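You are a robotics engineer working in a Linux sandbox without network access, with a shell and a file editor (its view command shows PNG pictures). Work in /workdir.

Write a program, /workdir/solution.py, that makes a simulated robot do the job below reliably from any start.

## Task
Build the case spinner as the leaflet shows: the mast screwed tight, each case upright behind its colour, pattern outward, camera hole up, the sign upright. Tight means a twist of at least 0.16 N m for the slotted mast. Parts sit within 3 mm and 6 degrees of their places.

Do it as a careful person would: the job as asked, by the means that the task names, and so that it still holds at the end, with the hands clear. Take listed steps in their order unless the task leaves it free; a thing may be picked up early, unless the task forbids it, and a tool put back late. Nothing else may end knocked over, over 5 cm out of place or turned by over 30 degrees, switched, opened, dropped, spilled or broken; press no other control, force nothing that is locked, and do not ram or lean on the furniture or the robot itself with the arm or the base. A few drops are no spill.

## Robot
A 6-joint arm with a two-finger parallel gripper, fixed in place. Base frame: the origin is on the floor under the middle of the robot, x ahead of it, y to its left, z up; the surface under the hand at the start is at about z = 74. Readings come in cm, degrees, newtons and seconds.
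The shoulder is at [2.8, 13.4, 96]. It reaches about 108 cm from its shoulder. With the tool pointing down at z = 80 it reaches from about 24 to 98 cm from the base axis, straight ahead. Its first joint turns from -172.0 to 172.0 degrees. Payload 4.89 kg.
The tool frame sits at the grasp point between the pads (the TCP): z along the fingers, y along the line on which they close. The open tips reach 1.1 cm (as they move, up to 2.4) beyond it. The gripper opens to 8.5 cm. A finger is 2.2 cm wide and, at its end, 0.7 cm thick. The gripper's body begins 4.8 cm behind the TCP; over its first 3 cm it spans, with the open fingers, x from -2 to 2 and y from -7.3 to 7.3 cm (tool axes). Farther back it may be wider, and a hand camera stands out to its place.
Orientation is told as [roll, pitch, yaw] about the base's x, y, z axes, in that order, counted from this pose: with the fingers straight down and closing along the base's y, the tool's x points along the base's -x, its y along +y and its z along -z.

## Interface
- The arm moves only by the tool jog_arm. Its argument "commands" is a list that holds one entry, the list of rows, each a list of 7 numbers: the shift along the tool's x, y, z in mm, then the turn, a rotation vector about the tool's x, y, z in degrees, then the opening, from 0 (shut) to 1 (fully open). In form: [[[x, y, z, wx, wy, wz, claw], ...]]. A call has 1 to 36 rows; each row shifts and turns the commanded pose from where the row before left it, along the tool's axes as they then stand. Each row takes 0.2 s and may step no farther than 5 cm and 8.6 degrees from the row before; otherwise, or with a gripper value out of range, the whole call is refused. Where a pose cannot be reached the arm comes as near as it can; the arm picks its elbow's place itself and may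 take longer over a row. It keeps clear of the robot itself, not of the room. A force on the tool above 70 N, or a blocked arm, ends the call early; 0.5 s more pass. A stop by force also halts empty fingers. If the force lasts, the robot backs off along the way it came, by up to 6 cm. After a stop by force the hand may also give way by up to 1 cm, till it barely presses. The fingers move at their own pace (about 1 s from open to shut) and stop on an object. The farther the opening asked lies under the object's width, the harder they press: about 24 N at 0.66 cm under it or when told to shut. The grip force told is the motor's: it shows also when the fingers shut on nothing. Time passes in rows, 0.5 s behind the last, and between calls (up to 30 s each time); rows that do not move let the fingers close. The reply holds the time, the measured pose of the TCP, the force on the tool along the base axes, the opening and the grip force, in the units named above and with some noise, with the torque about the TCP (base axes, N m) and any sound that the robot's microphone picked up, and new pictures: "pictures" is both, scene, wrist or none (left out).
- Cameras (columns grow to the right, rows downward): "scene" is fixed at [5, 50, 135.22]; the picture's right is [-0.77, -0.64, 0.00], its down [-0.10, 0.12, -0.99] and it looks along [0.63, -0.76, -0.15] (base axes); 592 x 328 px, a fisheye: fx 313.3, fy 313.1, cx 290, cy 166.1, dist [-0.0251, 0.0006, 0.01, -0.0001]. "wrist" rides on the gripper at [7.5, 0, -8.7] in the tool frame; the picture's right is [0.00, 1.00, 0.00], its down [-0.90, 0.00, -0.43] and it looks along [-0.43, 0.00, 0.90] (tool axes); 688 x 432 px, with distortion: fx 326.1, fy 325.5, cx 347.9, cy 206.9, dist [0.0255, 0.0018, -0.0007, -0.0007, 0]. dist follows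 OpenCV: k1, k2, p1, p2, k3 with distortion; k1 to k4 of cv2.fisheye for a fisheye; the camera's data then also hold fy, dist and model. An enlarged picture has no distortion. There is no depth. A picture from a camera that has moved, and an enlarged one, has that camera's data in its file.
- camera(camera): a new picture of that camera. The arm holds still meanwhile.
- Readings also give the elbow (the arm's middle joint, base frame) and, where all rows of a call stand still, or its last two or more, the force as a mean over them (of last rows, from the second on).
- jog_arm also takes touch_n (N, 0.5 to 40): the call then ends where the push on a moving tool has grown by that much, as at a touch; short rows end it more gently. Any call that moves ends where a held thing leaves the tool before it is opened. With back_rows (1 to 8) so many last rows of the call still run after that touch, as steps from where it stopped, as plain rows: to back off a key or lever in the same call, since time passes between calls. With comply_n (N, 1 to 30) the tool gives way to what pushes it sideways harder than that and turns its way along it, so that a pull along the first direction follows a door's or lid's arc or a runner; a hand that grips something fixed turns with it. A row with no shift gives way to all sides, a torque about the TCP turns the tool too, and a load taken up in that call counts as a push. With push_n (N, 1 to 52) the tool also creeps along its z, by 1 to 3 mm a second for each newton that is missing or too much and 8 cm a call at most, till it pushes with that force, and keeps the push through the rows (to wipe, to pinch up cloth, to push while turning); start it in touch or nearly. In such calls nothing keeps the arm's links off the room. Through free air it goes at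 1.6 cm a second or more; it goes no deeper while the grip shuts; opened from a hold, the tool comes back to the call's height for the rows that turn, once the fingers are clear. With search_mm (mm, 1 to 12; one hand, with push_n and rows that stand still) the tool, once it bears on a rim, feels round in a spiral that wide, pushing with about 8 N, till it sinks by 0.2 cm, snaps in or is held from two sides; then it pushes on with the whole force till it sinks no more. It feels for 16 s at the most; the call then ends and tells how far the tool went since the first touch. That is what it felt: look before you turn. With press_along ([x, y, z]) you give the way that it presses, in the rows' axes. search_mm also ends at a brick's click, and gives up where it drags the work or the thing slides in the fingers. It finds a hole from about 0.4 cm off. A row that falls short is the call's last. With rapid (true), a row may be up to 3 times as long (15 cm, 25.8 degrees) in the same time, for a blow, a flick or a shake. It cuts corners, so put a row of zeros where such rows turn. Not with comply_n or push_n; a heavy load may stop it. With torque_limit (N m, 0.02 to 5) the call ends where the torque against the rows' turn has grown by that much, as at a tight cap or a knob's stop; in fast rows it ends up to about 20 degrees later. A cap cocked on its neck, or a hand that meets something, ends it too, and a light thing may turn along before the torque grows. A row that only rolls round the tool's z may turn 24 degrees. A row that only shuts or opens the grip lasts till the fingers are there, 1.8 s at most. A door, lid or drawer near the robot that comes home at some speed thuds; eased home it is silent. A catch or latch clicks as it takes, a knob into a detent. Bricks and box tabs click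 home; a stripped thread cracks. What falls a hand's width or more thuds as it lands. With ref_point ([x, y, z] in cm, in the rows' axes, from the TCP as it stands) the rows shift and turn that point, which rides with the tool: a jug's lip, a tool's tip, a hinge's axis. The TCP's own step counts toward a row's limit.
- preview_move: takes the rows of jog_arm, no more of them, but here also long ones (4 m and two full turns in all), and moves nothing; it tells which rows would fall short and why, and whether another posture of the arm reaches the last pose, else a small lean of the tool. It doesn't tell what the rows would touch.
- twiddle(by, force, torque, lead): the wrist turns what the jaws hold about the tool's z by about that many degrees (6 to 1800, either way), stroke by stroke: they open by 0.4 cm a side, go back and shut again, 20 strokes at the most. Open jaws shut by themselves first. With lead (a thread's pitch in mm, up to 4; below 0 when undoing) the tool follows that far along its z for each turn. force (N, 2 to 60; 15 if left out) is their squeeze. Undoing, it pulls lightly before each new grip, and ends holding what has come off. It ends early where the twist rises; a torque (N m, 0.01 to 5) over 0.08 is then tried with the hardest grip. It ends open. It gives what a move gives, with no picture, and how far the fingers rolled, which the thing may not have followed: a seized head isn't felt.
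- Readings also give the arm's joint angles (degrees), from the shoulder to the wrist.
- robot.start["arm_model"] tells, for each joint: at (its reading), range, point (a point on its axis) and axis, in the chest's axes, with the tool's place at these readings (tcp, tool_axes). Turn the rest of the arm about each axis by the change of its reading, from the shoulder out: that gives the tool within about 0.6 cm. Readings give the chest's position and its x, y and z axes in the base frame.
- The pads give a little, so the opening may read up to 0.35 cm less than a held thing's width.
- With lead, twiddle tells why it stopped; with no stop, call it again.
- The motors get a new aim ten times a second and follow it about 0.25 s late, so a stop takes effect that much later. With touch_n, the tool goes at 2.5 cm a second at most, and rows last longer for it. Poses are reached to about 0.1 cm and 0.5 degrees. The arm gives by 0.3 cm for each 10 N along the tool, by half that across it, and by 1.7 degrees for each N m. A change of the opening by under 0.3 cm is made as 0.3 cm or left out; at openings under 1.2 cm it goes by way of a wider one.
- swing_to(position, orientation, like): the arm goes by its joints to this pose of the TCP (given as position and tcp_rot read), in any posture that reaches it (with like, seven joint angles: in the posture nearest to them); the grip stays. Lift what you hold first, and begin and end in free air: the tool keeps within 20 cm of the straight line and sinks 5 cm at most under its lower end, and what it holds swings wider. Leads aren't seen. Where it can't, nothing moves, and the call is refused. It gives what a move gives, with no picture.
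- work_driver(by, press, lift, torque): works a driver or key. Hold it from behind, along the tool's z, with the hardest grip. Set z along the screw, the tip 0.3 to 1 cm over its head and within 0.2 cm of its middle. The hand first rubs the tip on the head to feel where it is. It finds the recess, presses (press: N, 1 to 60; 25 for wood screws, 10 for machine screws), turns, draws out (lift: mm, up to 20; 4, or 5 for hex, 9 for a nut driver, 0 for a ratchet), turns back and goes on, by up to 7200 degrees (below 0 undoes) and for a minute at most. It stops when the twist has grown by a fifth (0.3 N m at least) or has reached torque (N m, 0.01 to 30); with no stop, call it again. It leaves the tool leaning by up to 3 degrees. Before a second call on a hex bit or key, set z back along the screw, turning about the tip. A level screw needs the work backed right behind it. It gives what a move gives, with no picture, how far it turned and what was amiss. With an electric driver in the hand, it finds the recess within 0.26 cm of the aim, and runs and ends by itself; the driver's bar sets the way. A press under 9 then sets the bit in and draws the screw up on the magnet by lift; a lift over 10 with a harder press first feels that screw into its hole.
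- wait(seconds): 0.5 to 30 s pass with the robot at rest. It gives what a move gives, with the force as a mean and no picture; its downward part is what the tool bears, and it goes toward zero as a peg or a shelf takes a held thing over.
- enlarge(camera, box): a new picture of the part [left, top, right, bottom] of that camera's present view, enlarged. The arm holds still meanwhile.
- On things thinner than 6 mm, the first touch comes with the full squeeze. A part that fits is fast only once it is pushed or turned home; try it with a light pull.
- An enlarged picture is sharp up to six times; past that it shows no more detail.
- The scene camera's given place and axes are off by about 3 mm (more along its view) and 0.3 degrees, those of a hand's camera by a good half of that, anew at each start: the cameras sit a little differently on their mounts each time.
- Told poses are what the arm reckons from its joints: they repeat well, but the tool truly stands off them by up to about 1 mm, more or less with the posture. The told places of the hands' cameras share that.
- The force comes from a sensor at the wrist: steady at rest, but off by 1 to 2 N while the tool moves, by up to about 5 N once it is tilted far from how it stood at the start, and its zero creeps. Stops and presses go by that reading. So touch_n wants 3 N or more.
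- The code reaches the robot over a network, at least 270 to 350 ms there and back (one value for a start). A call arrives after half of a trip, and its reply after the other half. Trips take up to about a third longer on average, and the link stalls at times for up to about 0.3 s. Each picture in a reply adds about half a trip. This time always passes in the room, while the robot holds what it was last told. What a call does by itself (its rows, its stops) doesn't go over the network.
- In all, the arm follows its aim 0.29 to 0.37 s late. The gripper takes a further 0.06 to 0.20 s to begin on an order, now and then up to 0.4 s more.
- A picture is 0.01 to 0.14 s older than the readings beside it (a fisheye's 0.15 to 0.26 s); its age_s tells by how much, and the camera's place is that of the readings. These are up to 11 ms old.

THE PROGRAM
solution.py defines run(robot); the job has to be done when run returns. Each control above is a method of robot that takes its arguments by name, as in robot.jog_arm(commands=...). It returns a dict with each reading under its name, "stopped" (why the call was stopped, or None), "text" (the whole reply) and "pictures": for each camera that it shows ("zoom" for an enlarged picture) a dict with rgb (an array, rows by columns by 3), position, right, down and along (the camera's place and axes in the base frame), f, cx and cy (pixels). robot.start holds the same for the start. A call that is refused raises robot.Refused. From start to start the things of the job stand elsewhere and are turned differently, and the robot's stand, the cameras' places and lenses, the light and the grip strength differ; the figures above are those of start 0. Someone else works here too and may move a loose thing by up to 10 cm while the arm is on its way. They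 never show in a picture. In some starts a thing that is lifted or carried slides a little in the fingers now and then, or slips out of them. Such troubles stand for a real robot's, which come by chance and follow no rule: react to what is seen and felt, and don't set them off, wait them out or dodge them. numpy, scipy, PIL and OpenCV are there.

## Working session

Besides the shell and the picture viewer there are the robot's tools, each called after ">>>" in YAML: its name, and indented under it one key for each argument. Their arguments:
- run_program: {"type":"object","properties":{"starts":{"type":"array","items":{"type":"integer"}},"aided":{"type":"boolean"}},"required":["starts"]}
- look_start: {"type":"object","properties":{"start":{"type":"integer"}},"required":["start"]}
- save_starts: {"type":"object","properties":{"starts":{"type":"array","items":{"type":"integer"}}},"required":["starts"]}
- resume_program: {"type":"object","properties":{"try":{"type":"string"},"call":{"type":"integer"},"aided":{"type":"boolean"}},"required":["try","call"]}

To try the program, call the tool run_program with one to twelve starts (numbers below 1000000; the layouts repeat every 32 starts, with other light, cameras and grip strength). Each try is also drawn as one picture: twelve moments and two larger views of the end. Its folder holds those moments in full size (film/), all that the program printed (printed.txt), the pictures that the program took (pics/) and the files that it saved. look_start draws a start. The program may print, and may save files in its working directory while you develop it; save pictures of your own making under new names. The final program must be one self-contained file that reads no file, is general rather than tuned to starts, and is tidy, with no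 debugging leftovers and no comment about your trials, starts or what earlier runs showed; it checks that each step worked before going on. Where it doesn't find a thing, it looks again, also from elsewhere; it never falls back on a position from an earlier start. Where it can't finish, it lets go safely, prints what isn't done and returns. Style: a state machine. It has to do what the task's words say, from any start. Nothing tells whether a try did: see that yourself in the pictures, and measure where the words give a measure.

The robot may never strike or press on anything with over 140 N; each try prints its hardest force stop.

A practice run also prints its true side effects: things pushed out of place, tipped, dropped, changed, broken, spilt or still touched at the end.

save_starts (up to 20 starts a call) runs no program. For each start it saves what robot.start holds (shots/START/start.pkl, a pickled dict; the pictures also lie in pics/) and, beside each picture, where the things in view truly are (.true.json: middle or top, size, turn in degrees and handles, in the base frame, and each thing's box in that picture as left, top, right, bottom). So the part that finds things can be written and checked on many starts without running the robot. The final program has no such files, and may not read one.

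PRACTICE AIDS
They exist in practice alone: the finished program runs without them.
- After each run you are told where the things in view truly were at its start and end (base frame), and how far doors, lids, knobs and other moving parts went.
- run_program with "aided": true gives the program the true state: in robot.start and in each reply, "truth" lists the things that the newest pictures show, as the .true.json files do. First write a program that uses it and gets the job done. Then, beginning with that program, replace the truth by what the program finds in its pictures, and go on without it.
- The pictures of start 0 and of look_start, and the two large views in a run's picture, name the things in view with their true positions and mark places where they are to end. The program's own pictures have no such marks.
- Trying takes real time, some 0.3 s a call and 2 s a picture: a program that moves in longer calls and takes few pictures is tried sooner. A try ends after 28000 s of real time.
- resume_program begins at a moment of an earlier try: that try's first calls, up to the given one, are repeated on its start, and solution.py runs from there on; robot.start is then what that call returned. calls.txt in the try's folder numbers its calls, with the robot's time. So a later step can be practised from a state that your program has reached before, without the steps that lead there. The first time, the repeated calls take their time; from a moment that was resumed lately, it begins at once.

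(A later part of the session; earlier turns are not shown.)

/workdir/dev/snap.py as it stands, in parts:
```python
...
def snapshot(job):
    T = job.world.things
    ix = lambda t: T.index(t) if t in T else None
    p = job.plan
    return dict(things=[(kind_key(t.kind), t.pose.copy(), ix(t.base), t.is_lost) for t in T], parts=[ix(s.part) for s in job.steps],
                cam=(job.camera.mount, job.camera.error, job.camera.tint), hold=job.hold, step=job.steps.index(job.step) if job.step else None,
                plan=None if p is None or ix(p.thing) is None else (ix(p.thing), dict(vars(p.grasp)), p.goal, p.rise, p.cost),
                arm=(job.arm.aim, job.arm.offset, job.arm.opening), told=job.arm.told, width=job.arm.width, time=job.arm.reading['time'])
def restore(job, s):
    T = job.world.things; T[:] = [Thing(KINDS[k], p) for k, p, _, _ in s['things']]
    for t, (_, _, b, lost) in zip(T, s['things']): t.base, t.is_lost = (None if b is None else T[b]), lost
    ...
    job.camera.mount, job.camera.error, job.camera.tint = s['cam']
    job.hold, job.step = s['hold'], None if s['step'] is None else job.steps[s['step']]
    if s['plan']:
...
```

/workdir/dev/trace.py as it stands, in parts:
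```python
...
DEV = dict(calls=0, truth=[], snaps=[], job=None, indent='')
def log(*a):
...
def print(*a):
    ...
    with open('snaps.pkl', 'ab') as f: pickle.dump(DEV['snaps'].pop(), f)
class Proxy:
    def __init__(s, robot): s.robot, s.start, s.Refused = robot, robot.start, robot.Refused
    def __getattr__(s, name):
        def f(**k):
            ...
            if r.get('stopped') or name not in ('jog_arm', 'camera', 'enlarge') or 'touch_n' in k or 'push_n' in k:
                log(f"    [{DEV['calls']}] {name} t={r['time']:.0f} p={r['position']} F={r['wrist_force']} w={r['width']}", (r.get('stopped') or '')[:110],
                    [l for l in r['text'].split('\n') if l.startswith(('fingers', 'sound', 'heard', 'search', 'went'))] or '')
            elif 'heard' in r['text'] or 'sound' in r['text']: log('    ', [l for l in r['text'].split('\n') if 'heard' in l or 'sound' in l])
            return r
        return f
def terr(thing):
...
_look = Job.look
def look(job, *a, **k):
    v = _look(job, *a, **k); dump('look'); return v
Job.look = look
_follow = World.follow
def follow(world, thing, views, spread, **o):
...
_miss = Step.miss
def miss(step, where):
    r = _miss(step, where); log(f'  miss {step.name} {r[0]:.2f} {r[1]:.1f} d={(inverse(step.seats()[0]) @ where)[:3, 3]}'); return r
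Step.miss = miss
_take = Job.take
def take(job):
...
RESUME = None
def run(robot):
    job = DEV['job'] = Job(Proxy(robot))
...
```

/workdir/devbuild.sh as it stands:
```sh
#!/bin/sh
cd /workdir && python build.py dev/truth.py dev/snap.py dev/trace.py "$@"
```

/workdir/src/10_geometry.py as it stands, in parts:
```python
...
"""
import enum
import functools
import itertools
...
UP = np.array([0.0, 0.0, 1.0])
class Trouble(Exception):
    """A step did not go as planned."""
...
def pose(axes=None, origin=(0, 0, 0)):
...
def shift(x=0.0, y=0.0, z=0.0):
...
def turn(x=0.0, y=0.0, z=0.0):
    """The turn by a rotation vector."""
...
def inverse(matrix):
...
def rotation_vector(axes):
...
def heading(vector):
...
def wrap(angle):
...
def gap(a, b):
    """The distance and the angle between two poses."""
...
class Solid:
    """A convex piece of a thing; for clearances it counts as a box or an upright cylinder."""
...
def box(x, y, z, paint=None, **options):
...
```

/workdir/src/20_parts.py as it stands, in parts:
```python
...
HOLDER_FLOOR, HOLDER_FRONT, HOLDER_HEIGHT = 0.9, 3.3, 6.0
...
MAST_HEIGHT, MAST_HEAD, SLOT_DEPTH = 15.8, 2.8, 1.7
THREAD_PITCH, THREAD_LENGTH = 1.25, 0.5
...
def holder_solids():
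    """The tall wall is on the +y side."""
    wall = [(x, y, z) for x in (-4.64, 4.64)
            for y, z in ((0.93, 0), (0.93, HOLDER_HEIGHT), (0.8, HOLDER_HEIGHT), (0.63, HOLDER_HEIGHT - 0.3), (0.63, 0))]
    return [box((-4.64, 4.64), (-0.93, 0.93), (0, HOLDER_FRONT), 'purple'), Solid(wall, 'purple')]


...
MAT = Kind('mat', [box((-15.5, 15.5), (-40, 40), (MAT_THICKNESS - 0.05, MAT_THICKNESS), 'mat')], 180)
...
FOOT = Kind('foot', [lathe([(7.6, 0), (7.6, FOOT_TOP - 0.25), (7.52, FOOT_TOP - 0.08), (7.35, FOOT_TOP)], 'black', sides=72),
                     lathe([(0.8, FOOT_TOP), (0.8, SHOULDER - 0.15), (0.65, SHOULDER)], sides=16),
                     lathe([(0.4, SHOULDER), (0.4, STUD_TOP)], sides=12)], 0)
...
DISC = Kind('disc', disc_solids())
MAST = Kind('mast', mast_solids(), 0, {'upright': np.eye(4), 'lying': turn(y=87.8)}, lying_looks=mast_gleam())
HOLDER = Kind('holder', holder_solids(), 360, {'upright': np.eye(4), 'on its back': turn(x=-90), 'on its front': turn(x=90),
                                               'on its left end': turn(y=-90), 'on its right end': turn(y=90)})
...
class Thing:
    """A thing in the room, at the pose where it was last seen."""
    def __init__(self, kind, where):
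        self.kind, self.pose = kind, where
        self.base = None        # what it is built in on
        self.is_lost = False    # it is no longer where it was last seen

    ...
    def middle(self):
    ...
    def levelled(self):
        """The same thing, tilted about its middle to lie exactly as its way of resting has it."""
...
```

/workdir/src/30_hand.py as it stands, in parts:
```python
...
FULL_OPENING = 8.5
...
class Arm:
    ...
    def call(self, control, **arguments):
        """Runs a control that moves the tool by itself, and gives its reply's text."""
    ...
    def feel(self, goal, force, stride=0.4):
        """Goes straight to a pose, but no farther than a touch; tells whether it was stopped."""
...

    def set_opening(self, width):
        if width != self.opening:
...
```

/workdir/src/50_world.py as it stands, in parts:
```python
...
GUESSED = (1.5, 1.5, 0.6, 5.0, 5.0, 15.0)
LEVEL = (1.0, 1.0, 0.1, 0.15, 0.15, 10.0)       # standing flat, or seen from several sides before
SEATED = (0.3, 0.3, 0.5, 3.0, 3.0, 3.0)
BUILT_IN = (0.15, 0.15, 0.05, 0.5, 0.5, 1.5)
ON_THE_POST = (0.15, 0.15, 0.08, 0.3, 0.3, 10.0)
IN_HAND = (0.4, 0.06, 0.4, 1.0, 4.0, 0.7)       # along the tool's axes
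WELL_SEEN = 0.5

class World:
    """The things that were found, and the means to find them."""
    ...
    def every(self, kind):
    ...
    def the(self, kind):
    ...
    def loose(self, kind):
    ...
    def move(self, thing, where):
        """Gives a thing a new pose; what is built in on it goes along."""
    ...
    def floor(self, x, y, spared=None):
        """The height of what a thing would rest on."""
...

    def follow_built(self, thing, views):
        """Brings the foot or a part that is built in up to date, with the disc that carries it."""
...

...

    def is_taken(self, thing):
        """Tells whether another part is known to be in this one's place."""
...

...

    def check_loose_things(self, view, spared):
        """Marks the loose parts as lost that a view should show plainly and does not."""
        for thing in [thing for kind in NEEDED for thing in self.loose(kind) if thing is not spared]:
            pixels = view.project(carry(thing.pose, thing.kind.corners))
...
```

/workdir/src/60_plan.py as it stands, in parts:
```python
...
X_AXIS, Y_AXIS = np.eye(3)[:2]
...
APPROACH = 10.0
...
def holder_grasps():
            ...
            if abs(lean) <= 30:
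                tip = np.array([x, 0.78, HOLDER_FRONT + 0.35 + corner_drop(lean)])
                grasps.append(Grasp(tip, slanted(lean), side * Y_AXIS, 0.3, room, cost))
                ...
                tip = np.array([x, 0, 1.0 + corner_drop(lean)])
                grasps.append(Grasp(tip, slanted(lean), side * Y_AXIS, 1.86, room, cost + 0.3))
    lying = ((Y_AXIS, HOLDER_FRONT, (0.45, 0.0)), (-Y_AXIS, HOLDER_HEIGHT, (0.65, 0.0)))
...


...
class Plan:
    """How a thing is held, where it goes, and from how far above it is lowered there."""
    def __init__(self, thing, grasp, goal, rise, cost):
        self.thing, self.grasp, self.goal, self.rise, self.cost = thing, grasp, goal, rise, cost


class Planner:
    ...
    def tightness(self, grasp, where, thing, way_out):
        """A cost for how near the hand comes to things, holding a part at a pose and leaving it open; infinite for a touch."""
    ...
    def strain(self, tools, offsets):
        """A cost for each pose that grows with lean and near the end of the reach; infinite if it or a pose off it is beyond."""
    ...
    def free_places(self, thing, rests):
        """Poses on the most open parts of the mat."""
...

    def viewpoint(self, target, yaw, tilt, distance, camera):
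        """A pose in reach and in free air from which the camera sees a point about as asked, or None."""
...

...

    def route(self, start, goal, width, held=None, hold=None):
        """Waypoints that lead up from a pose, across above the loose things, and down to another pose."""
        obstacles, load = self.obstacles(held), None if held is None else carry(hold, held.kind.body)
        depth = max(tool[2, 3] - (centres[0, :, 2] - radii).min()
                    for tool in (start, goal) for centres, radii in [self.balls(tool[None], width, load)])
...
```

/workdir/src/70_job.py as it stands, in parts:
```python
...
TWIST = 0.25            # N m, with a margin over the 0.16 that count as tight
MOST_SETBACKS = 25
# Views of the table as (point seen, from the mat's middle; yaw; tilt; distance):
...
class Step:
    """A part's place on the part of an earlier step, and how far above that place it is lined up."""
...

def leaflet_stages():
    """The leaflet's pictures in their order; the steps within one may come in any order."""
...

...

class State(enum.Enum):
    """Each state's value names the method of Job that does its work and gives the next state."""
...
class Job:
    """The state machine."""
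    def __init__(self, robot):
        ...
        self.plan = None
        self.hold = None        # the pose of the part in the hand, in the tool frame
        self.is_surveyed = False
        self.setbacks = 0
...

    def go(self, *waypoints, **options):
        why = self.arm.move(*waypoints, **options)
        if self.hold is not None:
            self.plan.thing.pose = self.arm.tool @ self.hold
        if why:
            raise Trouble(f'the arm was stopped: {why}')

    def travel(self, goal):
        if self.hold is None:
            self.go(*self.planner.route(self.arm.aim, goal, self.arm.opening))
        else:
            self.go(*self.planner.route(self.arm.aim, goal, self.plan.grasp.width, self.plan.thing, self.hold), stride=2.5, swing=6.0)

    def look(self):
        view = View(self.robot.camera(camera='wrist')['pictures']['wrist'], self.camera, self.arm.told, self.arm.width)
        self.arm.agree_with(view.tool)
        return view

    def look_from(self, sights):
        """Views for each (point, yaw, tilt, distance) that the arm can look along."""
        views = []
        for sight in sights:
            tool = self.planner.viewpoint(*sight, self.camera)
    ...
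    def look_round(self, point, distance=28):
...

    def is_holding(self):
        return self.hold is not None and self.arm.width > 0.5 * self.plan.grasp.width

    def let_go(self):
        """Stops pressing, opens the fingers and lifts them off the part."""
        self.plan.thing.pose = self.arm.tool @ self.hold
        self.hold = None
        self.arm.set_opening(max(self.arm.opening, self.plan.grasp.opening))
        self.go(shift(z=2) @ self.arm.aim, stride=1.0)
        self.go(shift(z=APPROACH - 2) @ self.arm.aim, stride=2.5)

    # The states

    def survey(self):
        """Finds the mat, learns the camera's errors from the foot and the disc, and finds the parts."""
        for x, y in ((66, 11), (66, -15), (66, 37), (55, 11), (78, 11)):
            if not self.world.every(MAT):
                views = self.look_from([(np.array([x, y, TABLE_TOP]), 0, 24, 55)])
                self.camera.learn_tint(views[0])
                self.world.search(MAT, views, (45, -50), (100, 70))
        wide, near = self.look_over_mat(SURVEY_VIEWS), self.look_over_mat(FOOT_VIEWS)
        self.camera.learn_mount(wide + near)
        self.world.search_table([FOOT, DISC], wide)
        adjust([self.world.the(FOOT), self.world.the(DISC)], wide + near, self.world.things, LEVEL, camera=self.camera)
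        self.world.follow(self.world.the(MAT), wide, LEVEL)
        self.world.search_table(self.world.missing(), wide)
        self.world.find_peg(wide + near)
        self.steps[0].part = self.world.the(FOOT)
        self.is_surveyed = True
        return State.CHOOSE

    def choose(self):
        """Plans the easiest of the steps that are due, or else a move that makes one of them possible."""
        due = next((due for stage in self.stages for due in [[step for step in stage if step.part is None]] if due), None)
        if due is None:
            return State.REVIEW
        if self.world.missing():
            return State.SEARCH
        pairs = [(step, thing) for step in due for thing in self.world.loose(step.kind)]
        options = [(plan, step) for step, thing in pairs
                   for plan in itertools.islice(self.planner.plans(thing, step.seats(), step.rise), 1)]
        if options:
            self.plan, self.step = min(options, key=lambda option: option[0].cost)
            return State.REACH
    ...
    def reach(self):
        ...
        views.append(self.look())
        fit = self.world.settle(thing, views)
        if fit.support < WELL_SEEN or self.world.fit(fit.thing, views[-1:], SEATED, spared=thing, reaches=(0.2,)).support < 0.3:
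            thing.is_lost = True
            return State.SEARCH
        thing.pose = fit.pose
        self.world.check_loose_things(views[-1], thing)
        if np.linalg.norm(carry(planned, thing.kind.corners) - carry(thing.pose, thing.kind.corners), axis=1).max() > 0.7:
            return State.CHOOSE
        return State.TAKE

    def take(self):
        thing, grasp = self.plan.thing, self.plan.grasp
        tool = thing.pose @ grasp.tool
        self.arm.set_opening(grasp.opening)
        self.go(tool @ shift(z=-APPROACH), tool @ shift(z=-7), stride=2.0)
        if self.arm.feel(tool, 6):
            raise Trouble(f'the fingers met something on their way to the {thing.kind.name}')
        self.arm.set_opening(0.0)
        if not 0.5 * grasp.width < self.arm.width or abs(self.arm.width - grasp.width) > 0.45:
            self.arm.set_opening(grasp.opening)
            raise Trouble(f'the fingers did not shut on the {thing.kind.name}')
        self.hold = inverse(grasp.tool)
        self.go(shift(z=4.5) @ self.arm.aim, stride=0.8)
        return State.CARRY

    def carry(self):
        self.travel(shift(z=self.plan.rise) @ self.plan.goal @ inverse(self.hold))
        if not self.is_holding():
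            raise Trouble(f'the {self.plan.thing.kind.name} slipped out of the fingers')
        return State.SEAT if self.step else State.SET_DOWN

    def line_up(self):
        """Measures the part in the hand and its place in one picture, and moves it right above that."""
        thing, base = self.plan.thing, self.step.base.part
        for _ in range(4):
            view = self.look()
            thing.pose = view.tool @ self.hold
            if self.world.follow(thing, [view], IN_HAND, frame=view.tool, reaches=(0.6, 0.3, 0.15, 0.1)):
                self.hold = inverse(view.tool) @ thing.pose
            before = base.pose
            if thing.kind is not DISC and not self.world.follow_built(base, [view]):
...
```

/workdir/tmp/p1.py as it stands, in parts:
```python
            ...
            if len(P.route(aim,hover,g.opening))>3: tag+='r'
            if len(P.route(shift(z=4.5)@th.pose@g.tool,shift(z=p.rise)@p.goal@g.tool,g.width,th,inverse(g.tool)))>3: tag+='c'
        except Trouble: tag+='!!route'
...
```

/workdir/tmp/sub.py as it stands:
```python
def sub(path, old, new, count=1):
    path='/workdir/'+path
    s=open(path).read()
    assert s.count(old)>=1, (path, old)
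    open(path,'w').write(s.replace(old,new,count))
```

View /workdir/runs/012_start17/film.png

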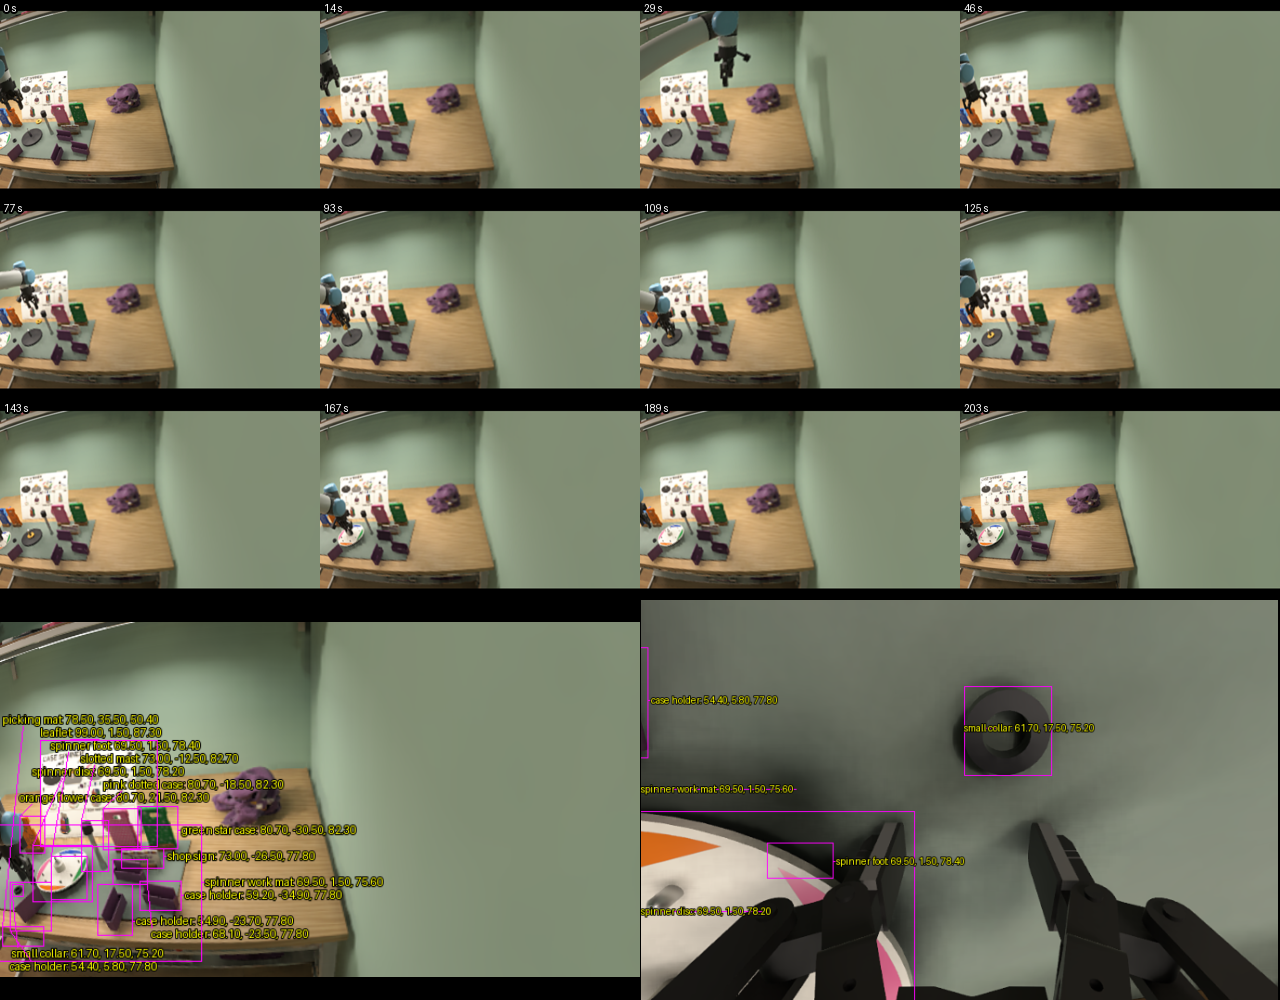

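```bash
cd /workdir; python - <<'E'
exec(open('/workdir/tmp/sub.py').read())
# parts
sub('src/20_parts.py','''    wall = [(x, y, z) for x in (-4.64, 4.64)
            for y, z in ((0.93, 0), (0.93, HOLDER_HEIGHT), (0.8, HOLDER_HEIGHT), (0.63, HOLDER_HEIGHT - 0.3), (0.63, 0))]
    return [box((-4.64, 4.64), (-0.93, 0.93), (0, HOLDER_FRONT), 'purple'), Solid(wall, 'purple')]''','''    wall = [(x, y, z) for x in (-4.65, 4.65)
            for y, z in ((0.945, 0), (0.945, HOLDER_HEIGHT), (0.8, HOLDER_HEIGHT), (0.645, HOLDER_HEIGHT - 0.3), (0.645, 0))]
    return [box((-4.65, 4.65), (-0.945, 0.945), (0, HOLDER_FRONT), 'purple'), Solid(wall, 'purple')]''')
sub('src/60_plan.py','np.array([x, 0.78, HOLDER_FRONT','np.array([x, 0.795, HOLDER_FRONT')
sub('src/60_plan.py','side * Y_AXIS, 1.86, room','side * Y_AXIS, 1.89, room')
sub('src/20_parts.py','''        self.base = None        # what it is built in on
''','''        self.home = where       # where it last rested before it was taken
        self.base = None        # what it is built in on
''')
# hand
sub('src/30_hand.py','''    def set_opening(''','''    def press_down(self, force, search):
        """Feels round for a hole, at most so many mm off, and pushes what is held down into it."""
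        row = [0.0] * 6 + [self.opening / FULL_OPENING]
        self.call('jog_arm', commands=[[row] * 3], pictures='none', push_n=force, search_mm=search,
                  press_along=(-self.aim[2, :3]).tolist())

    def set_opening(''')
# world
s=open('src/50_world.py').read()
a=s.index('    def follow_built('); b=s.index('    def is_taken(')
s=s[:a]+'''    def follow_spinner(self, views):
        """Brings the foot, with all that is built on it, and the disc's turn up to date; tells whether they are seen."""
        foot = self.the(FOOT)
        top = next((disc for disc in self.every(DISC) if disc.base), foot)
        fit = self.fit(top, views, ON_THE_POST, reaches=(0.8, 0.4, 0.2, 0.12))
        if fit.support >= WELL_SEEN:
            self.move(foot, shift(*(fit.pose - top.pose)[:3, 3]) @ foot.pose)
            self.move(top, top.pose @ turn(z=heading((inverse(top.pose) @ fit.pose)[:3, 0])))
        return fit.support >= WELL_SEEN

    def settle(self, thing, views, **options):
        """Fits a guess to views; one that all but rests flat on what is under it is taken to do so."""
        fit = self.fit(thing, views, GUESSED, **options)
        flat = fit.thing.levelled()
        lowest = carry(flat.pose, flat.kind.corners)[:, 2].min()
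        hover = lowest - self.floor(*flat.middle[:2], thing) if thing.kind not in (MAT, FOOT) else 0.0
        if (thing.kind.rack and thing.rest == 'upright') or gap(flat.pose, fit.pose)[1] > 12 or abs(hover) > 0.7:
            return fit
        level = self.fit(Thing(thing.kind, shift(z=-hover) @ flat.pose), views, LEVEL, thing, reaches=(0.5, 0.25, 0.15))
        return level if level.support > fit.support - (0.2 if thing.kind is MAST else 0.08) else fit

'''+s[b:]
s=s.replace('''ON_THE_POST = (0.15, 0.15, 0.08, 0.3, 0.3, 10.0)
IN_HAND = (0.4, 0.06, 0.4, 1.0, 4.0, 0.7)       # along the tool's axes
''','''ON_THE_POST = (0.3, 0.3, 0.02, 0.1, 0.1, 10.0)
AT_HAND = (0.3, 0.3, 0.03, 0.2, 0.2, 1.5)       # just seen from near by
GRIPPED = (0.15, 0.06, 0.04, 0.3, 0.5, 0.3)     # along the tool's axes
SLID = (0.8, 0.06, 0.8, 0.7, 8.0, 0.5)
''')
s=s.replace('LEVEL = (1.0, 1.0, 0.1, 0.15, 0.15, 10.0) ','LEVEL = (1.0, 1.0, 0.06, 0.15, 0.15, 10.0)')
open('src/50_world.py','w').write(s)
# planner
sub('src/60_plan.py','''        self.thing, self.grasp, self.goal, self.rise, self.cost = thing, grasp, goal, rise, cost
''','''        self.thing, self.grasp, self.goal, self.rise, self.cost = thing, copy.copy(grasp), goal, rise, cost
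''')
sub('src/10_geometry.py','import enum\n','import copy\nimport enum\n')
sub('src/60_plan.py','''    def viewpoint(''','''    def cost_at(self, thing, grasp, goal, rise):
        """The cost of putting a thing that is held to a goal."""
        return self.strain((goal @ grasp.tool)[None], [max(rise + 1, 6) * UP])[0] + self.tightness(grasp, goal, thing, UP)

    def way_back(self, thing, grasp):
        """A plan that puts a thing that is held back, or else down on a free place."""
        rise = 3.5 if thing.kind.rack else 2.0
        goals = [thing.home] + ([] if thing.kind.rack else self.free_places(thing, thing.kind.rests))
        costs = [self.cost_at(thing, grasp, goal, rise) + (0 if goal[2, 2] > 0.9 else 5) for goal in goals]
        return Plan(thing, grasp, goals[np.argmin(costs)], rise, min(costs))

    def viewpoint(''')
sub('src/60_plan.py','''    def route(self, start, goal, width, held=None, hold=None):
        """Waypoints that lead up from a pose, across above the loose things, and down to another pose."""
        obstacles, load = self.obstacles(held), None if held is None else carry(hold, held.kind.body)
''','''    def route(self, start, goal, width, held=None, grasp=None):
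        """Waypoints that lead up from a pose, across above the loose things, and down to another pose."""
        obstacles, load = self.obstacles(held), None if held is None else carry(inverse(grasp.tool), held.kind.body)
''')
s=open('src/70_job.py').read()
a=s.index('    def miss('); b=s.index('def leaflet_stages')
s=s[:a]+'''    def nearest_seat(self, where):
        seats = self.seats()
        if len(seats) > 2:
            return seats[0] @ turn(z=heading((inverse(seats[0]) @ where)[:3, 0]))
        return min(seats, key=lambda seat: gap(seat, where)[1])


'''+s[b:]
s=s.replace('''        self.hold = None        # the pose of the part in the hand, in the tool frame
''','''        self.is_carrying = False
        self.way_out = None     # the free pose from which the hand went in close
''')
a=s.index('    def go('); b=s.index('    def look(')
s=s[:a]+'''    def go(self, *waypoints, **options):
        why = self.arm.move(*waypoints, **options)
        self.check_grip()
        if why:
            raise Trouble(f'the arm was stopped: {why}')

    def check_grip(self):
        if self.is_carrying:
            thing, grasp = self.plan.thing, self.plan.grasp
            thing.pose = self.arm.tool @ inverse(grasp.tool)
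            if self.arm.width < 0.5 * grasp.width or 'left the tool' in self.arm.reading['text']:
                self.is_carrying, thing.is_lost = False, True
                raise Trouble(f'the {thing.kind.name} slipped out of the fingers')

    def travel(self, goal):
        if self.is_carrying:
            thing, grasp = self.plan.thing, self.plan.grasp
            self.go(*self.planner.route(self.arm.aim, goal, grasp.width, thing, grasp), stride=2.5, swing=6.0)
        else:
            self.go(*self.planner.route(self.arm.aim, goal, max(self.arm.width, self.arm.opening)))

'''+s[b:]
a=s.index('    def is_holding('); b=s.index('    # The states')
s=s[:a]+'''    def let_go(self):
        """Opens the fingers and lifts them off the part."""
        self.is_carrying, self.way_out = False, shift(z=APPROACH) @ self.arm.aim
        self.arm.set_opening(max(self.arm.opening, self.plan.grasp.opening))
        self.go(shift(z=2) @ self.arm.aim, stride=1.0)
        self.go(self.way_out, stride=2.5)
        self.way_out = None

    def measure_grip(self, view):
        """The pose of the part in the hand; one that has slid in the fingers is from now on taken as it is."""
        thing, grasp = self.plan.thing, self.plan.grasp
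        thing.pose = view.tool @ inverse(grasp.tool)
        firm = self.world.fit(thing, [view], GRIPPED, frame=view.tool, reaches=(0.3, 0.15, 0.1))
        slid = self.world.fit(thing, [view], SLID, frame=view.tool, reaches=(1.5, 0.8, 0.4, 0.2, 0.1))
        if slid.support > max(firm.support + 0.08, WELL_SEEN):
            grasp.tool = inverse(slid.pose) @ view.tool
            return slid.pose
        return firm.pose if firm.support > WELL_SEEN else thing.pose

    def line_up(self):
        """Measures the part in the hand and its place in one picture, and moves it right above that."""
        plan, base = self.plan, self.step.base.part
        for _ in range(3):
            view, place = self.look(), inverse(base.pose) @ plan.goal
            plan.thing.pose = now = self.measure_grip(view)
            if plan.thing.kind is not DISC and not self.world.follow_spinner([view]) and base.kind in (FOOT, DISC):
                raise Trouble('the spinner is not where it was')
            if base.kind in (HOLDER, MAST) and not self.world.follow(base, [view], BUILT_IN, reaches=(0.5, 0.25, 0.12)):
                raise Trouble(f'the {base.kind.name} is not where it was')
            plan.goal = base.pose @ place
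            if self.planner.cost_at(plan.thing, plan.grasp, plan.goal, plan.rise) == math.inf:
                raise Trouble(f'the {plan.thing.kind.name} cannot be put in as it is held')
            wanted = shift(z=plan.rise) @ plan.goal
            if gap(now, wanted)[1] < 1.0:
                if math.dist(now[:2, 3], wanted[:2, 3]) < 0.04:
                    return
                wanted[:3, :3] = now[:3, :3]
            self.go(wanted @ inverse(now) @ self.arm.aim, stride=1.0, swing=3.0)

    def height(self):
        """How far the part in the hand is above its goal."""
        self.check_grip()
        return self.plan.thing.pose[2, 3] - self.plan.goal[2, 3]

'''+s[b:]
a=s.index('        fit = self.world.settle(thing, views)\n'); b=s.index('def run(robot)')
s=s[:a]+'''        fit = self.world.settle(thing, views)
        if fit.support < WELL_SEEN or self.world.fit(fit.thing, views[-1:], SEATED, thing, reaches=(0.2,)).support < 0.3:
            thing.is_lost = True
            raise Trouble(f'the {thing.kind.name} is not where it was')
        thing.pose = fit.pose
        if np.linalg.norm(carry(planned, thing.kind.corners) - carry(thing.pose, thing.kind.corners), axis=1).max() > 0.7:
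            return State.CHOOSE
        return State.TAKE

    def take(self):
        """Puts the fingers round the part, looks whether it is still there, shuts them and lifts it."""
        thing, grasp = self.plan.thing, self.plan.grasp
        tool = thing.pose @ grasp.tool
        self.way_out = tool @ shift(z=-APPROACH)
        self.arm.set_opening(grasp.opening)
        self.go(self.way_out, tool @ shift(z=-7), stride=2.0)
        if self.arm.feel(tool, 6):
            raise Trouble(f'the fingers met something on their way to the {thing.kind.name}')
        view = self.look()
        if not self.world.follow(thing, [view], AT_HAND, reaches=(0.5, 0.25, 0.12)):
            thing.is_lost = True
            raise Trouble(f'the {thing.kind.name} is not between the fingers')
        self.arm.set_opening(0.0)
        if self.arm.width < 0.5 * grasp.width or abs(self.arm.width - grasp.width) > 0.45:
            raise Trouble(f'the fingers did not shut on the {thing.kind.name}')
        off = inverse(view.tool) @ thing.pose @ grasp.tool
        grasp.tool = grasp.tool @ shift(-off[0, 3], 0, -off[2, 3])
        self.is_carrying, self.way_out = True, None
        self.go(shift(z=4.5) @ self.arm.aim, stride=0.8)
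        return State.CARRY

    def carry(self):
        self.travel(shift(z=self.plan.rise) @ self.plan.goal @ self.plan.grasp.tool)
        return State.SEAT if self.step else State.SET_DOWN

    def seat(self):
        """Lowers the part till it bears on something, and feels for its place if that is not yet the seat."""
        kind = self.plan.thing.kind
        home = 0.4 + (THREAD_LENGTH if kind is MAST else 0)
        for attempt in range(4):
            self.line_up()
            self.way_out = self.arm.aim
            self.arm.feel(shift(z=-self.plan.rise - 0.6) @ self.way_out, 4 if kind.rack else 6, stride=0.2)
            if self.height() > home and (attempt > 0 or self.step.base.kind is FOOT):
                self.arm.press_down(12, 3)
            if self.height() < home:
                if kind is MAST:
                    return State.TIGHTEN
                self.let_go()
                return State.CHECK
            self.go(self.way_out, stride=1.0)
        raise Trouble(f'{self.step.name} does not go home')

    def set_down(self):
        """Stands the part on a place from which it is taken again later."""
        plan = self.plan
        plan.thing.pose = self.measure_grip(self.look())
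        self.way_out = shift(z=plan.rise) @ plan.goal @ inverse(plan.thing.pose) @ self.arm.aim
        self.go(self.way_out, stride=1.0, swing=3.0)
        self.arm.feel(shift(z=-plan.rise - 0.8) @ self.way_out, 4, stride=0.2)
        if self.height() < 0.5:
            plan.thing.pose = plan.thing.home = plan.goal
        self.let_go()
        return State.CHOOSE

    def tighten(self):
        """Turns the mast down its thread until the twist has risen to what is asked."""
        self.is_carrying, self.way_out = False, None
        self.plan.thing.pose = self.plan.goal
        for _ in range(4):
            self.arm.call('twiddle', by=1800, force=20, torque=TWIST, lead=THREAD_PITCH)
            self.arm.opening, why = self.arm.width, self.arm.reading['stopped']
            if why:
                break
        self.let_go()
        if 'rose to the torque' not in str(why):
            raise Trouble(f'the mast did not get tight: {why}')
        return State.CHECK

    def check(self):
        """Looks from two sides whether the part sits in its place."""
        thing, step, foot = self.plan.thing, self.step, self.world.the(FOOT)
        stand = foot.pose
        views = self.look_round(carry(thing.pose, (0, 0, 1.5 * thing.kind.half[2])))
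        if not self.world.follow(thing, views, SEATED):
            thing.is_lost = True
            raise Trouble(f'{step.name} cannot be seen')
        if thing.kind is not DISC:
            self.world.follow_spinner(views)
        seat = step.nearest_seat(thing.pose)
        x, y, z = (inverse(seat) @ thing.pose)[:3, 3]
        if math.hypot(x, y) > 0.25 or z > 0.3 or gap(seat, thing.pose)[1] > 4:
            raise Trouble(f'{step.name} is not in its place')
        if thing.kind is MAST:
            seat = seat @ turn(z=slot_heading(views, pose(seat[:3, :3], carry(thing.pose, MAST_HEIGHT * UP))))
        thing.pose, thing.base, step.part = seat, step.base.part, thing
        if gap(stand, foot.pose)[0] < 0.25:
            self.world.move(foot, stand)    # as it was measured from right above, which is truer
        print(f'Done: {step.name}')
        for view in views:
            self.world.check_loose_things(view)
        return State.CHOOSE

    def review(self):
        print('The case spinner is built.')
        return State.END

    def recover(self):
        """Backs the hand away; a part that it still holds is put back."""
        if not self.is_surveyed:
            return State.SURVEY
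        way_out, self.way_out = self.way_out, None
        if not self.is_carrying and self.arm.opening == 0:
            self.arm.set_opening(self.plan.grasp.opening)
        if way_out is not None:
            self.go(way_out, stride=1.0)
        if self.is_carrying:
            self.plan, self.step = self.planner.way_back(self.plan.thing, self.plan.grasp), None
            return State.CARRY
        return State.CHOOSE

    def give_up(self):
        print('Not done:', ', '.join(step.name for step in self.steps if step.part is None))
        return State.END


'''+s[b:]
s=s.replace("MOST_SETBACKS = 25","MOST_SETBACKS = 8")
open('src/70_job.py','w').write(s)
sub('src/50_world.py','''    def check_loose_things(self, view, spared):''','''    def check_loose_things(self, view):''')
sub('src/50_world.py',''' for thing in self.loose(kind) if thing is not spared]:''',''' for thing in self.loose(kind)]:''')
# dev
sub('dev/snap.py','hold=job.hold,','carrying=job.is_carrying, way_out=job.way_out, homes=[t.home for t in T],')
sub('dev/snap.py',"job.hold, job.step = s['hold'], None","for t, h in zip(T, s['homes']): t.home = h\n    job.is_carrying, job.way_out, job.step = s['carrying'], s['way_out'], None")
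s=open('dev/trace.py').read()
a=s.index('_follow = World.follow'); b=s.index('_take = Job.take')
s=s[:a]+'''_fit = World.fit
NAMES = {id(v): k for k, v in globals().items() if isinstance(v, tuple) and len(v) == 6 and k.isupper()}
def fit(world, thing, views, spread, *a, **o):
    import sys
    f = _fit(world, thing, views, spread, *a, **o); caller = sys._getframe(1).f_code.co_name
    if caller in ('follow', 'follow_spinner', 'measure_grip', 'reach'):
        fr = o.get('frame', thing.pose); d = inverse(fr) @ f.pose @ inverse(thing.pose) @ fr
        log(f"  fit[{DEV['calls']}] {thing.kind.name} {NAMES.get(id(spread))} s={f.support:.2f} n={f.count} d={d[:3, 3]} r={rotation_vector(d[:3, :3]).round(1)} {terr(f.thing)}")
    return f
World.fit = fit
_seat = Step.nearest_seat
def nearest_seat(step, where):
    r = _seat(step, where); log(f'  miss {step.name} d={(inverse(r) @ where)[:3, 3]} a={gap(r, where)[1]:.1f}'); return r
Step.nearest_seat = nearest_seat
_height = Job.height
def height(job):
    r = _height(job)
    if DEV.get('h') != DEV['calls']: log(f'  height {r:.2f} off={(job.plan.thing.pose - job.plan.goal)[:2, 3]}')
    DEV['h'] = DEV['calls']; return r
Job.height = height
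_slot = slot_heading
def slot_heading(views, top):
    r = _slot(views, top); t = [x for x in DEV['truth'] if x['name'] == 'slotted mast']
    log(f"  slot {wrap(2 * (r + heading(top[:3, 0]))) / 2:.1f} true {t and t[0]['yaw']}"); return r
'''+s[b:]
s=s.replace("""[l for l in r['text'].split('\\n') if l.startswith(('fingers', 'sound', 'heard', 'search', 'went'))] or '')""","""[l for l in r['text'].split('\\n') if l.strip() and not l.startswith(KNOWN)] or '')""")
s=s.replace("""elif 'heard' in r['text'] or 'sound' in r['text']: log('    ', [l for l in r['text'].split('\\n') if 'heard' in l or 'sound' in l])""","""elif any(l.strip() and not l.startswith(KNOWN) for l in r['text'].split('\\n')): log(f"    [{DEV['calls']}]", [l[:200] for l in r['text'].split('\\n') if l.strip() and not l.startswith(KNOWN)])""")
s=s.replace("class Proxy:","KNOWN = ('time', 'position', 'tcp_rot', 'wrist_', 'width', 'grasp_force', 'joint angles', 'elbow', 'chest', 'mean force', 'stop', 'strokes', 'picture', 'wrist', 'truth')\nclass Proxy:")
s=s.replace("(r.get('stopped') or '')[:110]","(r.get('stopped') or '').replace('the force on the tool changed by as much as was asked', 'TOUCH').split('; the commanded')[0][:200]")
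open('dev/trace.py','w').write(s)
E
sed -i 's/g.width,th,inverse(g.tool))/g.width,th,g)/' tmp/p1.py
./devbuild.sh; OMP_NUM_THREADS=1 python tmp/p1.py 4; python - <<'E'
import pickle
r=pickle.load(open('/workdir/tmp/wo.pkl','rb')); print(r['text'][:900])
E
```

```text
4 13s ri3.3 di0.1 co3.4 ma0.0 ho1.0/15 ho1.0/15 ho2.5/15 ho2.5/15 gr0.4 pi0.5 bl0.7 or0.7 si0.5
taken
```

>>> run_program:
  starts: [4,7,17,0,18,22]
  aided: true

```text
start 4: the program ran to its end; ended at 965 s after 371 calls; force stops 0; side effects: none; picture: runs/013_start4/film.png
truly, at the start (base frame, cm): wide bearing ring middle [50.1, 12.1, 75.2], turned 50.0 degrees; small collar middle [65.0, 28.1, 75.2], turned 17.0 degrees; case holder middle [53.5, 4.6, 77.8], turned -23.0 degrees; orange flower case middle [75.8, 36.5, 82.3], turned -90.0 degrees; case holder middle [51.6, -17.6, 77.8], turned -136.0 degrees; green star case middle [75.8, -15.5, 82.3], turned -90.0 degrees; case holder middle [60.4, -4.9, 77.8], turned 151.0 degrees; blue dragon case middle [75.8, 48.5, 82.3], turned -90.0 degrees; case holder middle [62.5, -18.2, 77.8], turned -136.0 degrees; pink dotted case middle [75.8, -3.5, 82.3], turned -90.0 degrees; spinner disc middle [57.8, 45.9, 76.1], turned -70.0 degrees; shop sign middle [68.0, -11.5, 77.8], turned -90.0 degrees; slotted mast middle [68.0, 2.5, 82.7], turned -90.0 degrees; spinner foot middle [64.5, 16.5, 78.4], turned -90.0 degrees; spinner work mat middle [64.5, 16.5, 75.6], turned -90.0 degrees; leaflet middle [94.0, 16.5, 87.3], turned -90.0 degrees
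truly, at the end (base frame, cm): small collar middle [64.5, 16.5, 79.9], turned -71.0 degrees; case holder middle [64.7, 10.7, 80.3], turned 2.0 degrees; orange flower case middle [75.7, 36.5, 82.3], turned -90.0 degrees; case holder middle [70.3, 16.7, 80.3], turned 91.0 degrees; green star case middle [69.3, -15.1, 80.8], turned -90.0 degrees; case holder middle [64.4, 22.3, 80.3], turned -179.0 degrees; blue dragon case middle [75.7, 48.5, 82.3], turned -90.0 degrees; case holder middle [58.7, 16.3, 80.3], turned -89.0 degrees; pink dotted case middle [75.7, -3.5, 82.3], turned -90.0 degrees; spinner disc middle [64.5, 16.5, 78.2], turned -88.0 degrees; shop sign middle [67.9, -11.5, 77.8], turned -90.0 degrees; slotted mast middle [64.5, 16.5, 88.4], turned -83.0 degrees
Trouble in state SEAT: the holder is not where it was
Trouble in state REACH: the green case is not where it was
Trouble in state SEARCH: the green case cannot be found
Trouble in state SEARCH: the green case cannot be found
Trouble in state SEARCH: the green case cannot be found
Trouble in state SEARCH: the green case cannot be found
Trouble in state SEARCH: the green case cannot be found
Trouble in state SEARCH: the green case cannot be found
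Not done: the blue case in its holder, the pink case in its holder, the orange case in its holder, the green case in its holder, the sign in the slot

start 7: the program ran to its end; ended at 959 s after 357 calls; force stops 0; side effects: none; picture: runs/013_start7/film.png
truly, at the start (base frame, cm): wide bearing ring middle [55.5, 7.1, 75.2], turned 83.0 degrees; small collar middle [62.7, 18.4, 75.2], turned -39.0 degrees; case holder middle [58.3, -16.2, 77.8], turned -90.0 degrees; orange flower case middle [80.8, 26.5, 82.3], turned -90.0 degrees; case holder middle [60.4, -31.1, 77.8], turned 75.0 degrees; green star case middle [80.8, -25.5, 82.3], turned -90.0 degrees; case holder middle [65.0, -12.5, 77.8], turned -90.0 degrees; blue dragon case middle [80.8, 38.5, 82.3], turned -90.0 degrees; case holder middle [66.3, -22.7, 77.8], turned 8.0 degrees; pink dotted case middle [80.8, -13.5, 82.3], turned -90.0 degrees; spinner disc middle [65.0, 34.5, 76.1], turned -70.0 degrees; shop sign middle [73.0, -21.5, 77.8], turned -90.0 degrees; slotted mast middle [73.0, -7.5, 82.7], turned -90.0 degrees
truly, at the end (base frame, cm): small collar middle [69.5, 6.5, 79.9], turned -42.0 degrees; case holder middle [63.7, 6.6, 80.3], turned -90.0 degrees; orange flower case middle [80.7, 26.5, 82.3], turned -90.0 degrees; case holder middle [69.5, 12.4, 80.3], turned 180.0 degrees; green star case middle [74.9, -25.0, 80.5], turned -89.0 degrees; case holder middle [75.3, 6.5, 80.3], turned 90.0 degrees; blue dragon case middle [80.7, 38.5, 82.3], turned -90.0 degrees; case holder middle [69.5, 0.7, 80.3], turned 0.0 degrees; pink dotted case middle [80.7, -13.5, 82.3], turned -90.0 degrees; spinner disc middle [69.5, 6.5, 78.2], turned -90.0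 degrees; shop sign middle [72.8, -21.5, 77.8], turned -90.0 degrees; slotted mast middle [69.5, 6.5, 88.4], turned -83.0 degrees
Trouble in state SEAT: the holder cannot be put in as it is held
Trouble in state CARRY: the holder slipped out of the fingers
Trouble in state SEAT: the holder is not where it was
Trouble in state REACH: the green case is not where it was
Trouble in state SEARCH: the green case cannot be found
Trouble in state SEARCH: the green case cannot be found
Trouble in state SEARCH: the green case cannot be found
Trouble in state SEARCH: the green case cannot be found
Not done: the blue case in its holder, the pink case in its holder, the orange case in its holder, the green case in its holder, the sign in the slot

start 17: the program ran to its end; ended at 940 s after 369 calls; force stops 0; side effects: none; picture: runs/013_start17/film.png
truly, at the start (base frame, cm): wide bearing ring middle [84.9, 3.4, 75.2], turned -79.0 degrees; small collar middle [66.0, 15.0, 75.2], turned -90.0 degrees; case holder middle [54.9, -23.7, 77.8], turned -2.0 degrees; orange flower case middle [80.8, 21.5, 82.3], turned -90.0 degrees; case holder middle [59.2, -34.9, 77.8], turned -104.0 degrees; green star case middle [80.8, -30.5, 82.3], turned -90.0 degrees; case holder middle [54.4, 5.8, 77.8], turned 153.0 degrees; blue dragon case middle [80.8, 33.5, 82.3], turned -90.0 degrees; case holder middle [68.1, -23.5, 77.8], turned -100.0 degrees; pink dotted case middle [80.8, -18.5, 82.3], turned -90.0 degrees; spinner disc middle [65.0, 29.5, 76.1], turned -70.0 degrees; shop sign middle [73.0, -26.5, 77.8], turned -90.0 degrees; slotted mast middle [73.0, -12.5, 82.7], turned -90.0 degrees; spinner foot middle [69.5, 1.5, 78.4], turned -90.0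 degrees; spinner work mat middle [69.5, 1.5, 75.6], turned -90.0 degrees; leaflet middle [99.0, 1.5, 87.3], turned -90.0 degrees
truly, at the end (base frame, cm): case holder middle [69.4, -4.3, 80.3], turned 0.0 degrees; orange flower case middle [80.7, 21.5, 82.3], turned -90.0 degrees; case holder middle [63.7, 1.6, 80.3], turned -90.0 degrees; green star case middle [74.8, -30.4, 80.5], turned -87.0 degrees; case holder middle [69.6, 7.3, 80.3], turned 180.0 degrees; blue dragon case middle [80.7, 33.5, 82.3], turned -90.0 degrees; case holder middle [75.3, 1.4, 80.3], turned 90.0 degrees; pink dotted case middle [80.7, -18.5, 82.3], turned -90.0 degrees; spinner disc middle [69.5, 1.5, 78.2], turned -90.0 degrees; shop sign middle [72.8, -26.5, 77.8], turned -90.0 degrees; slotted mast middle [69.5, 1.5, 88.4], turned -82.0 degrees
Trouble in state SEAT: the holder is not where it was
Trouble in state REACH: the green case is not where it was
Trouble in state SEARCH: the green case cannot be found
Trouble in state SEARCH: the green case cannot be found
Trouble in state SEARCH: the green case cannot be found
Trouble in state SEARCH: the green case cannot be found
Trouble in state SEARCH: the green case cannot be found
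Trouble in state SEARCH: the green case cannot be found
Not done: the blue case in its holder, the pink case in its holder, the orange case in its holder, the green case in its holder, the sign in the slot

start 0: the program ran to its end; ended at 946 s after 366 calls; force stops 0; side effects: none; picture: runs/013_start0/film.png
truly, at the start (base frame, cm): wide bearing ring middle [71.6, 30.5, 75.2], turned 84.0 degrees; small collar middle [62.0, 29.4, 75.2], turned 137.0 degrees; case holder middle [55.3, 1.2, 77.8], turned -18.0 degrees; orange flower case middle [80.8, 36.5, 82.3], turned -90.0 degrees; case holder middle [52.7, -20.6, 77.0], turned 88.0 degrees; green star case middle [80.8, -15.5, 82.3], turned -90.0 degrees; case holder middle [66.0, -3.9, 77.8], turned -54.0 degrees; blue dragon case middle [80.8, 48.5, 82.3], turned -90.0 degrees; case holder middle [67.0, -16.0, 77.8], turned -115.0 degrees; pink dotted case middle [80.8, -3.5, 82.3], turned -90.0 degrees; spinner disc middle [57.6, 46.2, 76.1], turned -76.0 degrees; shop sign middle [73.0, -11.5, 77.8], turned -90.0 degrees; slotted mast middle [73.0, 2.5, 82.7], turned -90.0 degrees; spinner foot middle [69.5, 16.5, 78.4], turned -90.0 degrees; spinner work mat middle [69.5, 16.5, 75.6], turned -90.0 degrees
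truly, at the end (base frame, cm): case holder middle [69.4, 10.7, 80.3], turned -1.0 degrees; orange flower case middle [80.7, 36.5, 82.3], turned -90.0 degrees; case holder middle [63.7, 16.5, 80.3], turned -92.0 degrees; green star case middle [74.9, -15.6, 80.5], turned -90.0 degrees; case holder middle [75.3, 16.3, 80.3], turned 89.0 degrees; blue dragon case middle [80.7, 48.5, 82.3], turned -90.0 degrees; case holder middle [69.6, 22.3, 80.3], turned 178.0 degrees; pink dotted case middle [80.7, -3.5, 82.3], turned -90.0 degrees; spinner disc middle [69.5, 16.5, 78.2], turned -91.0 degrees; shop sign middle [72.9, -11.5, 77.8], turned -90.0 degrees; slotted mast middle [69.5, 16.5, 88.4], turned -87.0 degrees; purple t-shirt middle [101.8, -41.8, 78.4], its own corners (two of the hem, then the upper outer ends) [[111.2, -41.0, 74.3], [100.8, -43.7, 74.2], [109.9, -28.9, 75.2], [108.7, -47.7, 74.1]], the middle of its top edge [90.8, -38.6, 74.4], 12% lying open
Trouble in state SEAT: the holder is not where it was
Trouble in state REACH: the green case is not where it was
Trouble in state SEARCH: the green case cannot be found
Trouble in state SEARCH: the green case cannot be found
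Trouble in state SEARCH: the green case cannot be found
Trouble in state SEARCH: the green case cannot be found
Trouble in state SEARCH: the green case cannot be found
Trouble in state SEARCH: the green case cannot be found
Not done: the blue case in its holder, the pink case in its holder, the orange case in its holder, the green case in its holder, the sign in the slot

start 18: the program ran to its end; ended at 939 s after 363 calls; force stops 0; side effects: none; picture: runs/013_start18/film.png
truly, at the start (base frame, cm): wide bearing ring middle [55.2, 8.1, 75.2], turned 90.0 degrees; small collar middle [66.0, 15.0, 75.2], turned -90.0 degrees; case holder middle [62.8, -12.2, 77.8], turned 134.0 degrees; orange flower case middle [80.8, 21.5, 82.3], turned -90.0 degrees; case holder middle [50.0, -6.4, 77.0], turned 97.0 degrees; green star case middle [80.8, -30.5, 82.3], turned -90.0 degrees; case holder middle [55.1, -29.9, 77.8], turned -149.0 degrees; blue dragon case middle [80.8, 33.5, 82.3], turned -90.0 degrees; case holder middle [67.3, -24.4, 77.8], turned -86.0 degrees; pink dotted case middle [80.8, -18.5, 82.3], turned -90.0 degrees; spinner disc middle [65.0, 29.5, 76.1], turned -70.0 degrees; shop sign middle [73.0, -26.5, 77.8], turned -90.0 degrees; slotted mast middle [73.0, -12.5, 82.7], turned -90.0 degrees
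truly, at the end (base frame, cm): small collar middle [69.5, 1.5, 79.9], turned -63.0 degrees; case holder middle [69.5, 7.3, 80.3], turned 179.0 degrees; orange flower case middle [80.7, 21.5, 82.3], turned -90.0 degrees; case holder middle [75.3, 1.5, 80.3], turned 90.0 degrees; green star case middle [75.0, -30.5, 80.5], turned -90.0 degrees; case holder middle [63.6, 1.5, 80.3], turned -90.0 degrees; blue dragon case middle [80.7, 33.5, 82.3], turned -90.0 degrees; case holder middle [69.4, -4.3, 80.3], turned 0.0 degrees; pink dotted case middle [80.7, -18.5, 82.3], turned -90.0 degrees; spinner disc middle [69.5, 1.5, 78.2], turned -90.0 degrees; shop sign middle [72.9, -26.5, 77.8], turned -90.0 degrees; slotted mast middle [69.5, 1.5, 88.4], turned -80.0 degrees
Trouble in state SEAT: the holder is not where it was
Trouble in state REACH: the green case is not where it was
Trouble in state SEARCH: the green case cannot be found
Trouble in state SEARCH: the green case cannot be found
Trouble in state SEARCH: the green case cannot be found
Trouble in state SEARCH: the green case cannot be found
Trouble in state SEARCH: the green case cannot be found
Trouble in state SEARCH: the green case cannot be found
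Not done: the blue case in its holder, the pink case in its holder, the orange case in its holder, the green case in its holder, the sign in the slot

start 22: the program ran to its end; ended at 1032 s after 421 calls; force stops 0; side effects: none; picture: runs/013_start22/film.png
truly, at the start (base frame, cm): wide bearing ring middle [50.1, 24.3, 75.2], turned 60.0 degrees; small collar middle [61.0, 35.0, 75.2], turned -90.0 degrees; case holder middle [50.4, 5.4, 77.8], turned 77.0 degrees; orange flower case middle [75.8, 41.5, 82.3], turned -90.0 degrees; case holder middle [45.9, -9.0, 77.0], turned -66.0 degrees; green star case middle [75.8, -10.5, 82.3], turned -90.0 degrees; case holder middle [59.1, 0.8, 77.8], turned 90.0 degrees; blue dragon case middle [75.8, 53.5, 82.3], turned -90.0 degrees; case holder middle [62.6, -11.1, 77.8], turned -86.0 degrees; pink dotted case middle [75.8, 1.5, 82.3], turned -90.0 degrees; spinner disc middle [53.5, 50.4, 76.1], turned 83.0 degrees; shop sign middle [68.0, -6.5, 77.8], turned -90.0 degrees; slotted mast middle [68.0, 7.5, 82.7], turned -90.0 degrees; spinner foot middle [64.5, 21.5, 78.4], turned -90.0 degrees; spinner work mat middle [64.5, 21.5, 75.6], turned -90.0 degrees
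truly, at the end (base frame, cm): case holder middle [62.3, 16.2, 80.3], turned -22.0 degrees; orange flower case middle [69.0, 43.2, 76.8], turned -110.0 degrees; case holder middle [60.9, 23.0, 80.2], turned -112.0 degrees; green star case middle [66.6, 27.2, 85.7], turned 158.0 degrees; case holder middle [66.5, 26.9, 80.3], turned 158.0 degrees; blue dragon case middle [68.1, 53.4, 76.6], turned -90.0 degrees; case holder middle [69.8, 19.4, 80.3], turned 69.0 degrees; pink dotted case middle [69.0, 3.2, 77.4], turned -78.0 degrees; spinner disc middle [64.4, 21.6, 78.2], turned 68.0 degrees; shop sign middle [68.2, -6.7, 77.8], turned -90.0 degrees; slotted mast middle [64.4, 21.5, 88.4], turned -90.0 degrees; leaflet middle [94.0, 21.5, 87.3], turned -90.0 degrees; spinner work mat middle [64.5, 21.5, 75.6], turned -90.0 degrees; white dummy phone middle [92.3, 34.7, 143.5], turned -87.0 degrees; red dummy phone middle [92.3, 43.3, 143.5], turned -89.0 degrees; black dummy phone middle [92.3, 26.1, 143.5], turned -92.0 degrees
Trouble in state SEAT: the holder is not where it was
Trouble in state REACH: the pink case is not where it was
Trouble in state CHECK: the blue case in its holder is not in its place
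Trouble in state SEAT: the holder is not where it was
Trouble in state REACH: the blue case is not where it was
Trouble in state SEAT: the orange case in its holder does not go home
Trouble in state REACH: the orange case is not where it was
Trouble in state CHOOSE: there is no way to put the blue case in its holder
Not done: the blue case in its holder, the pink case in its holder, the orange case in its holder, the sign in the slot
```

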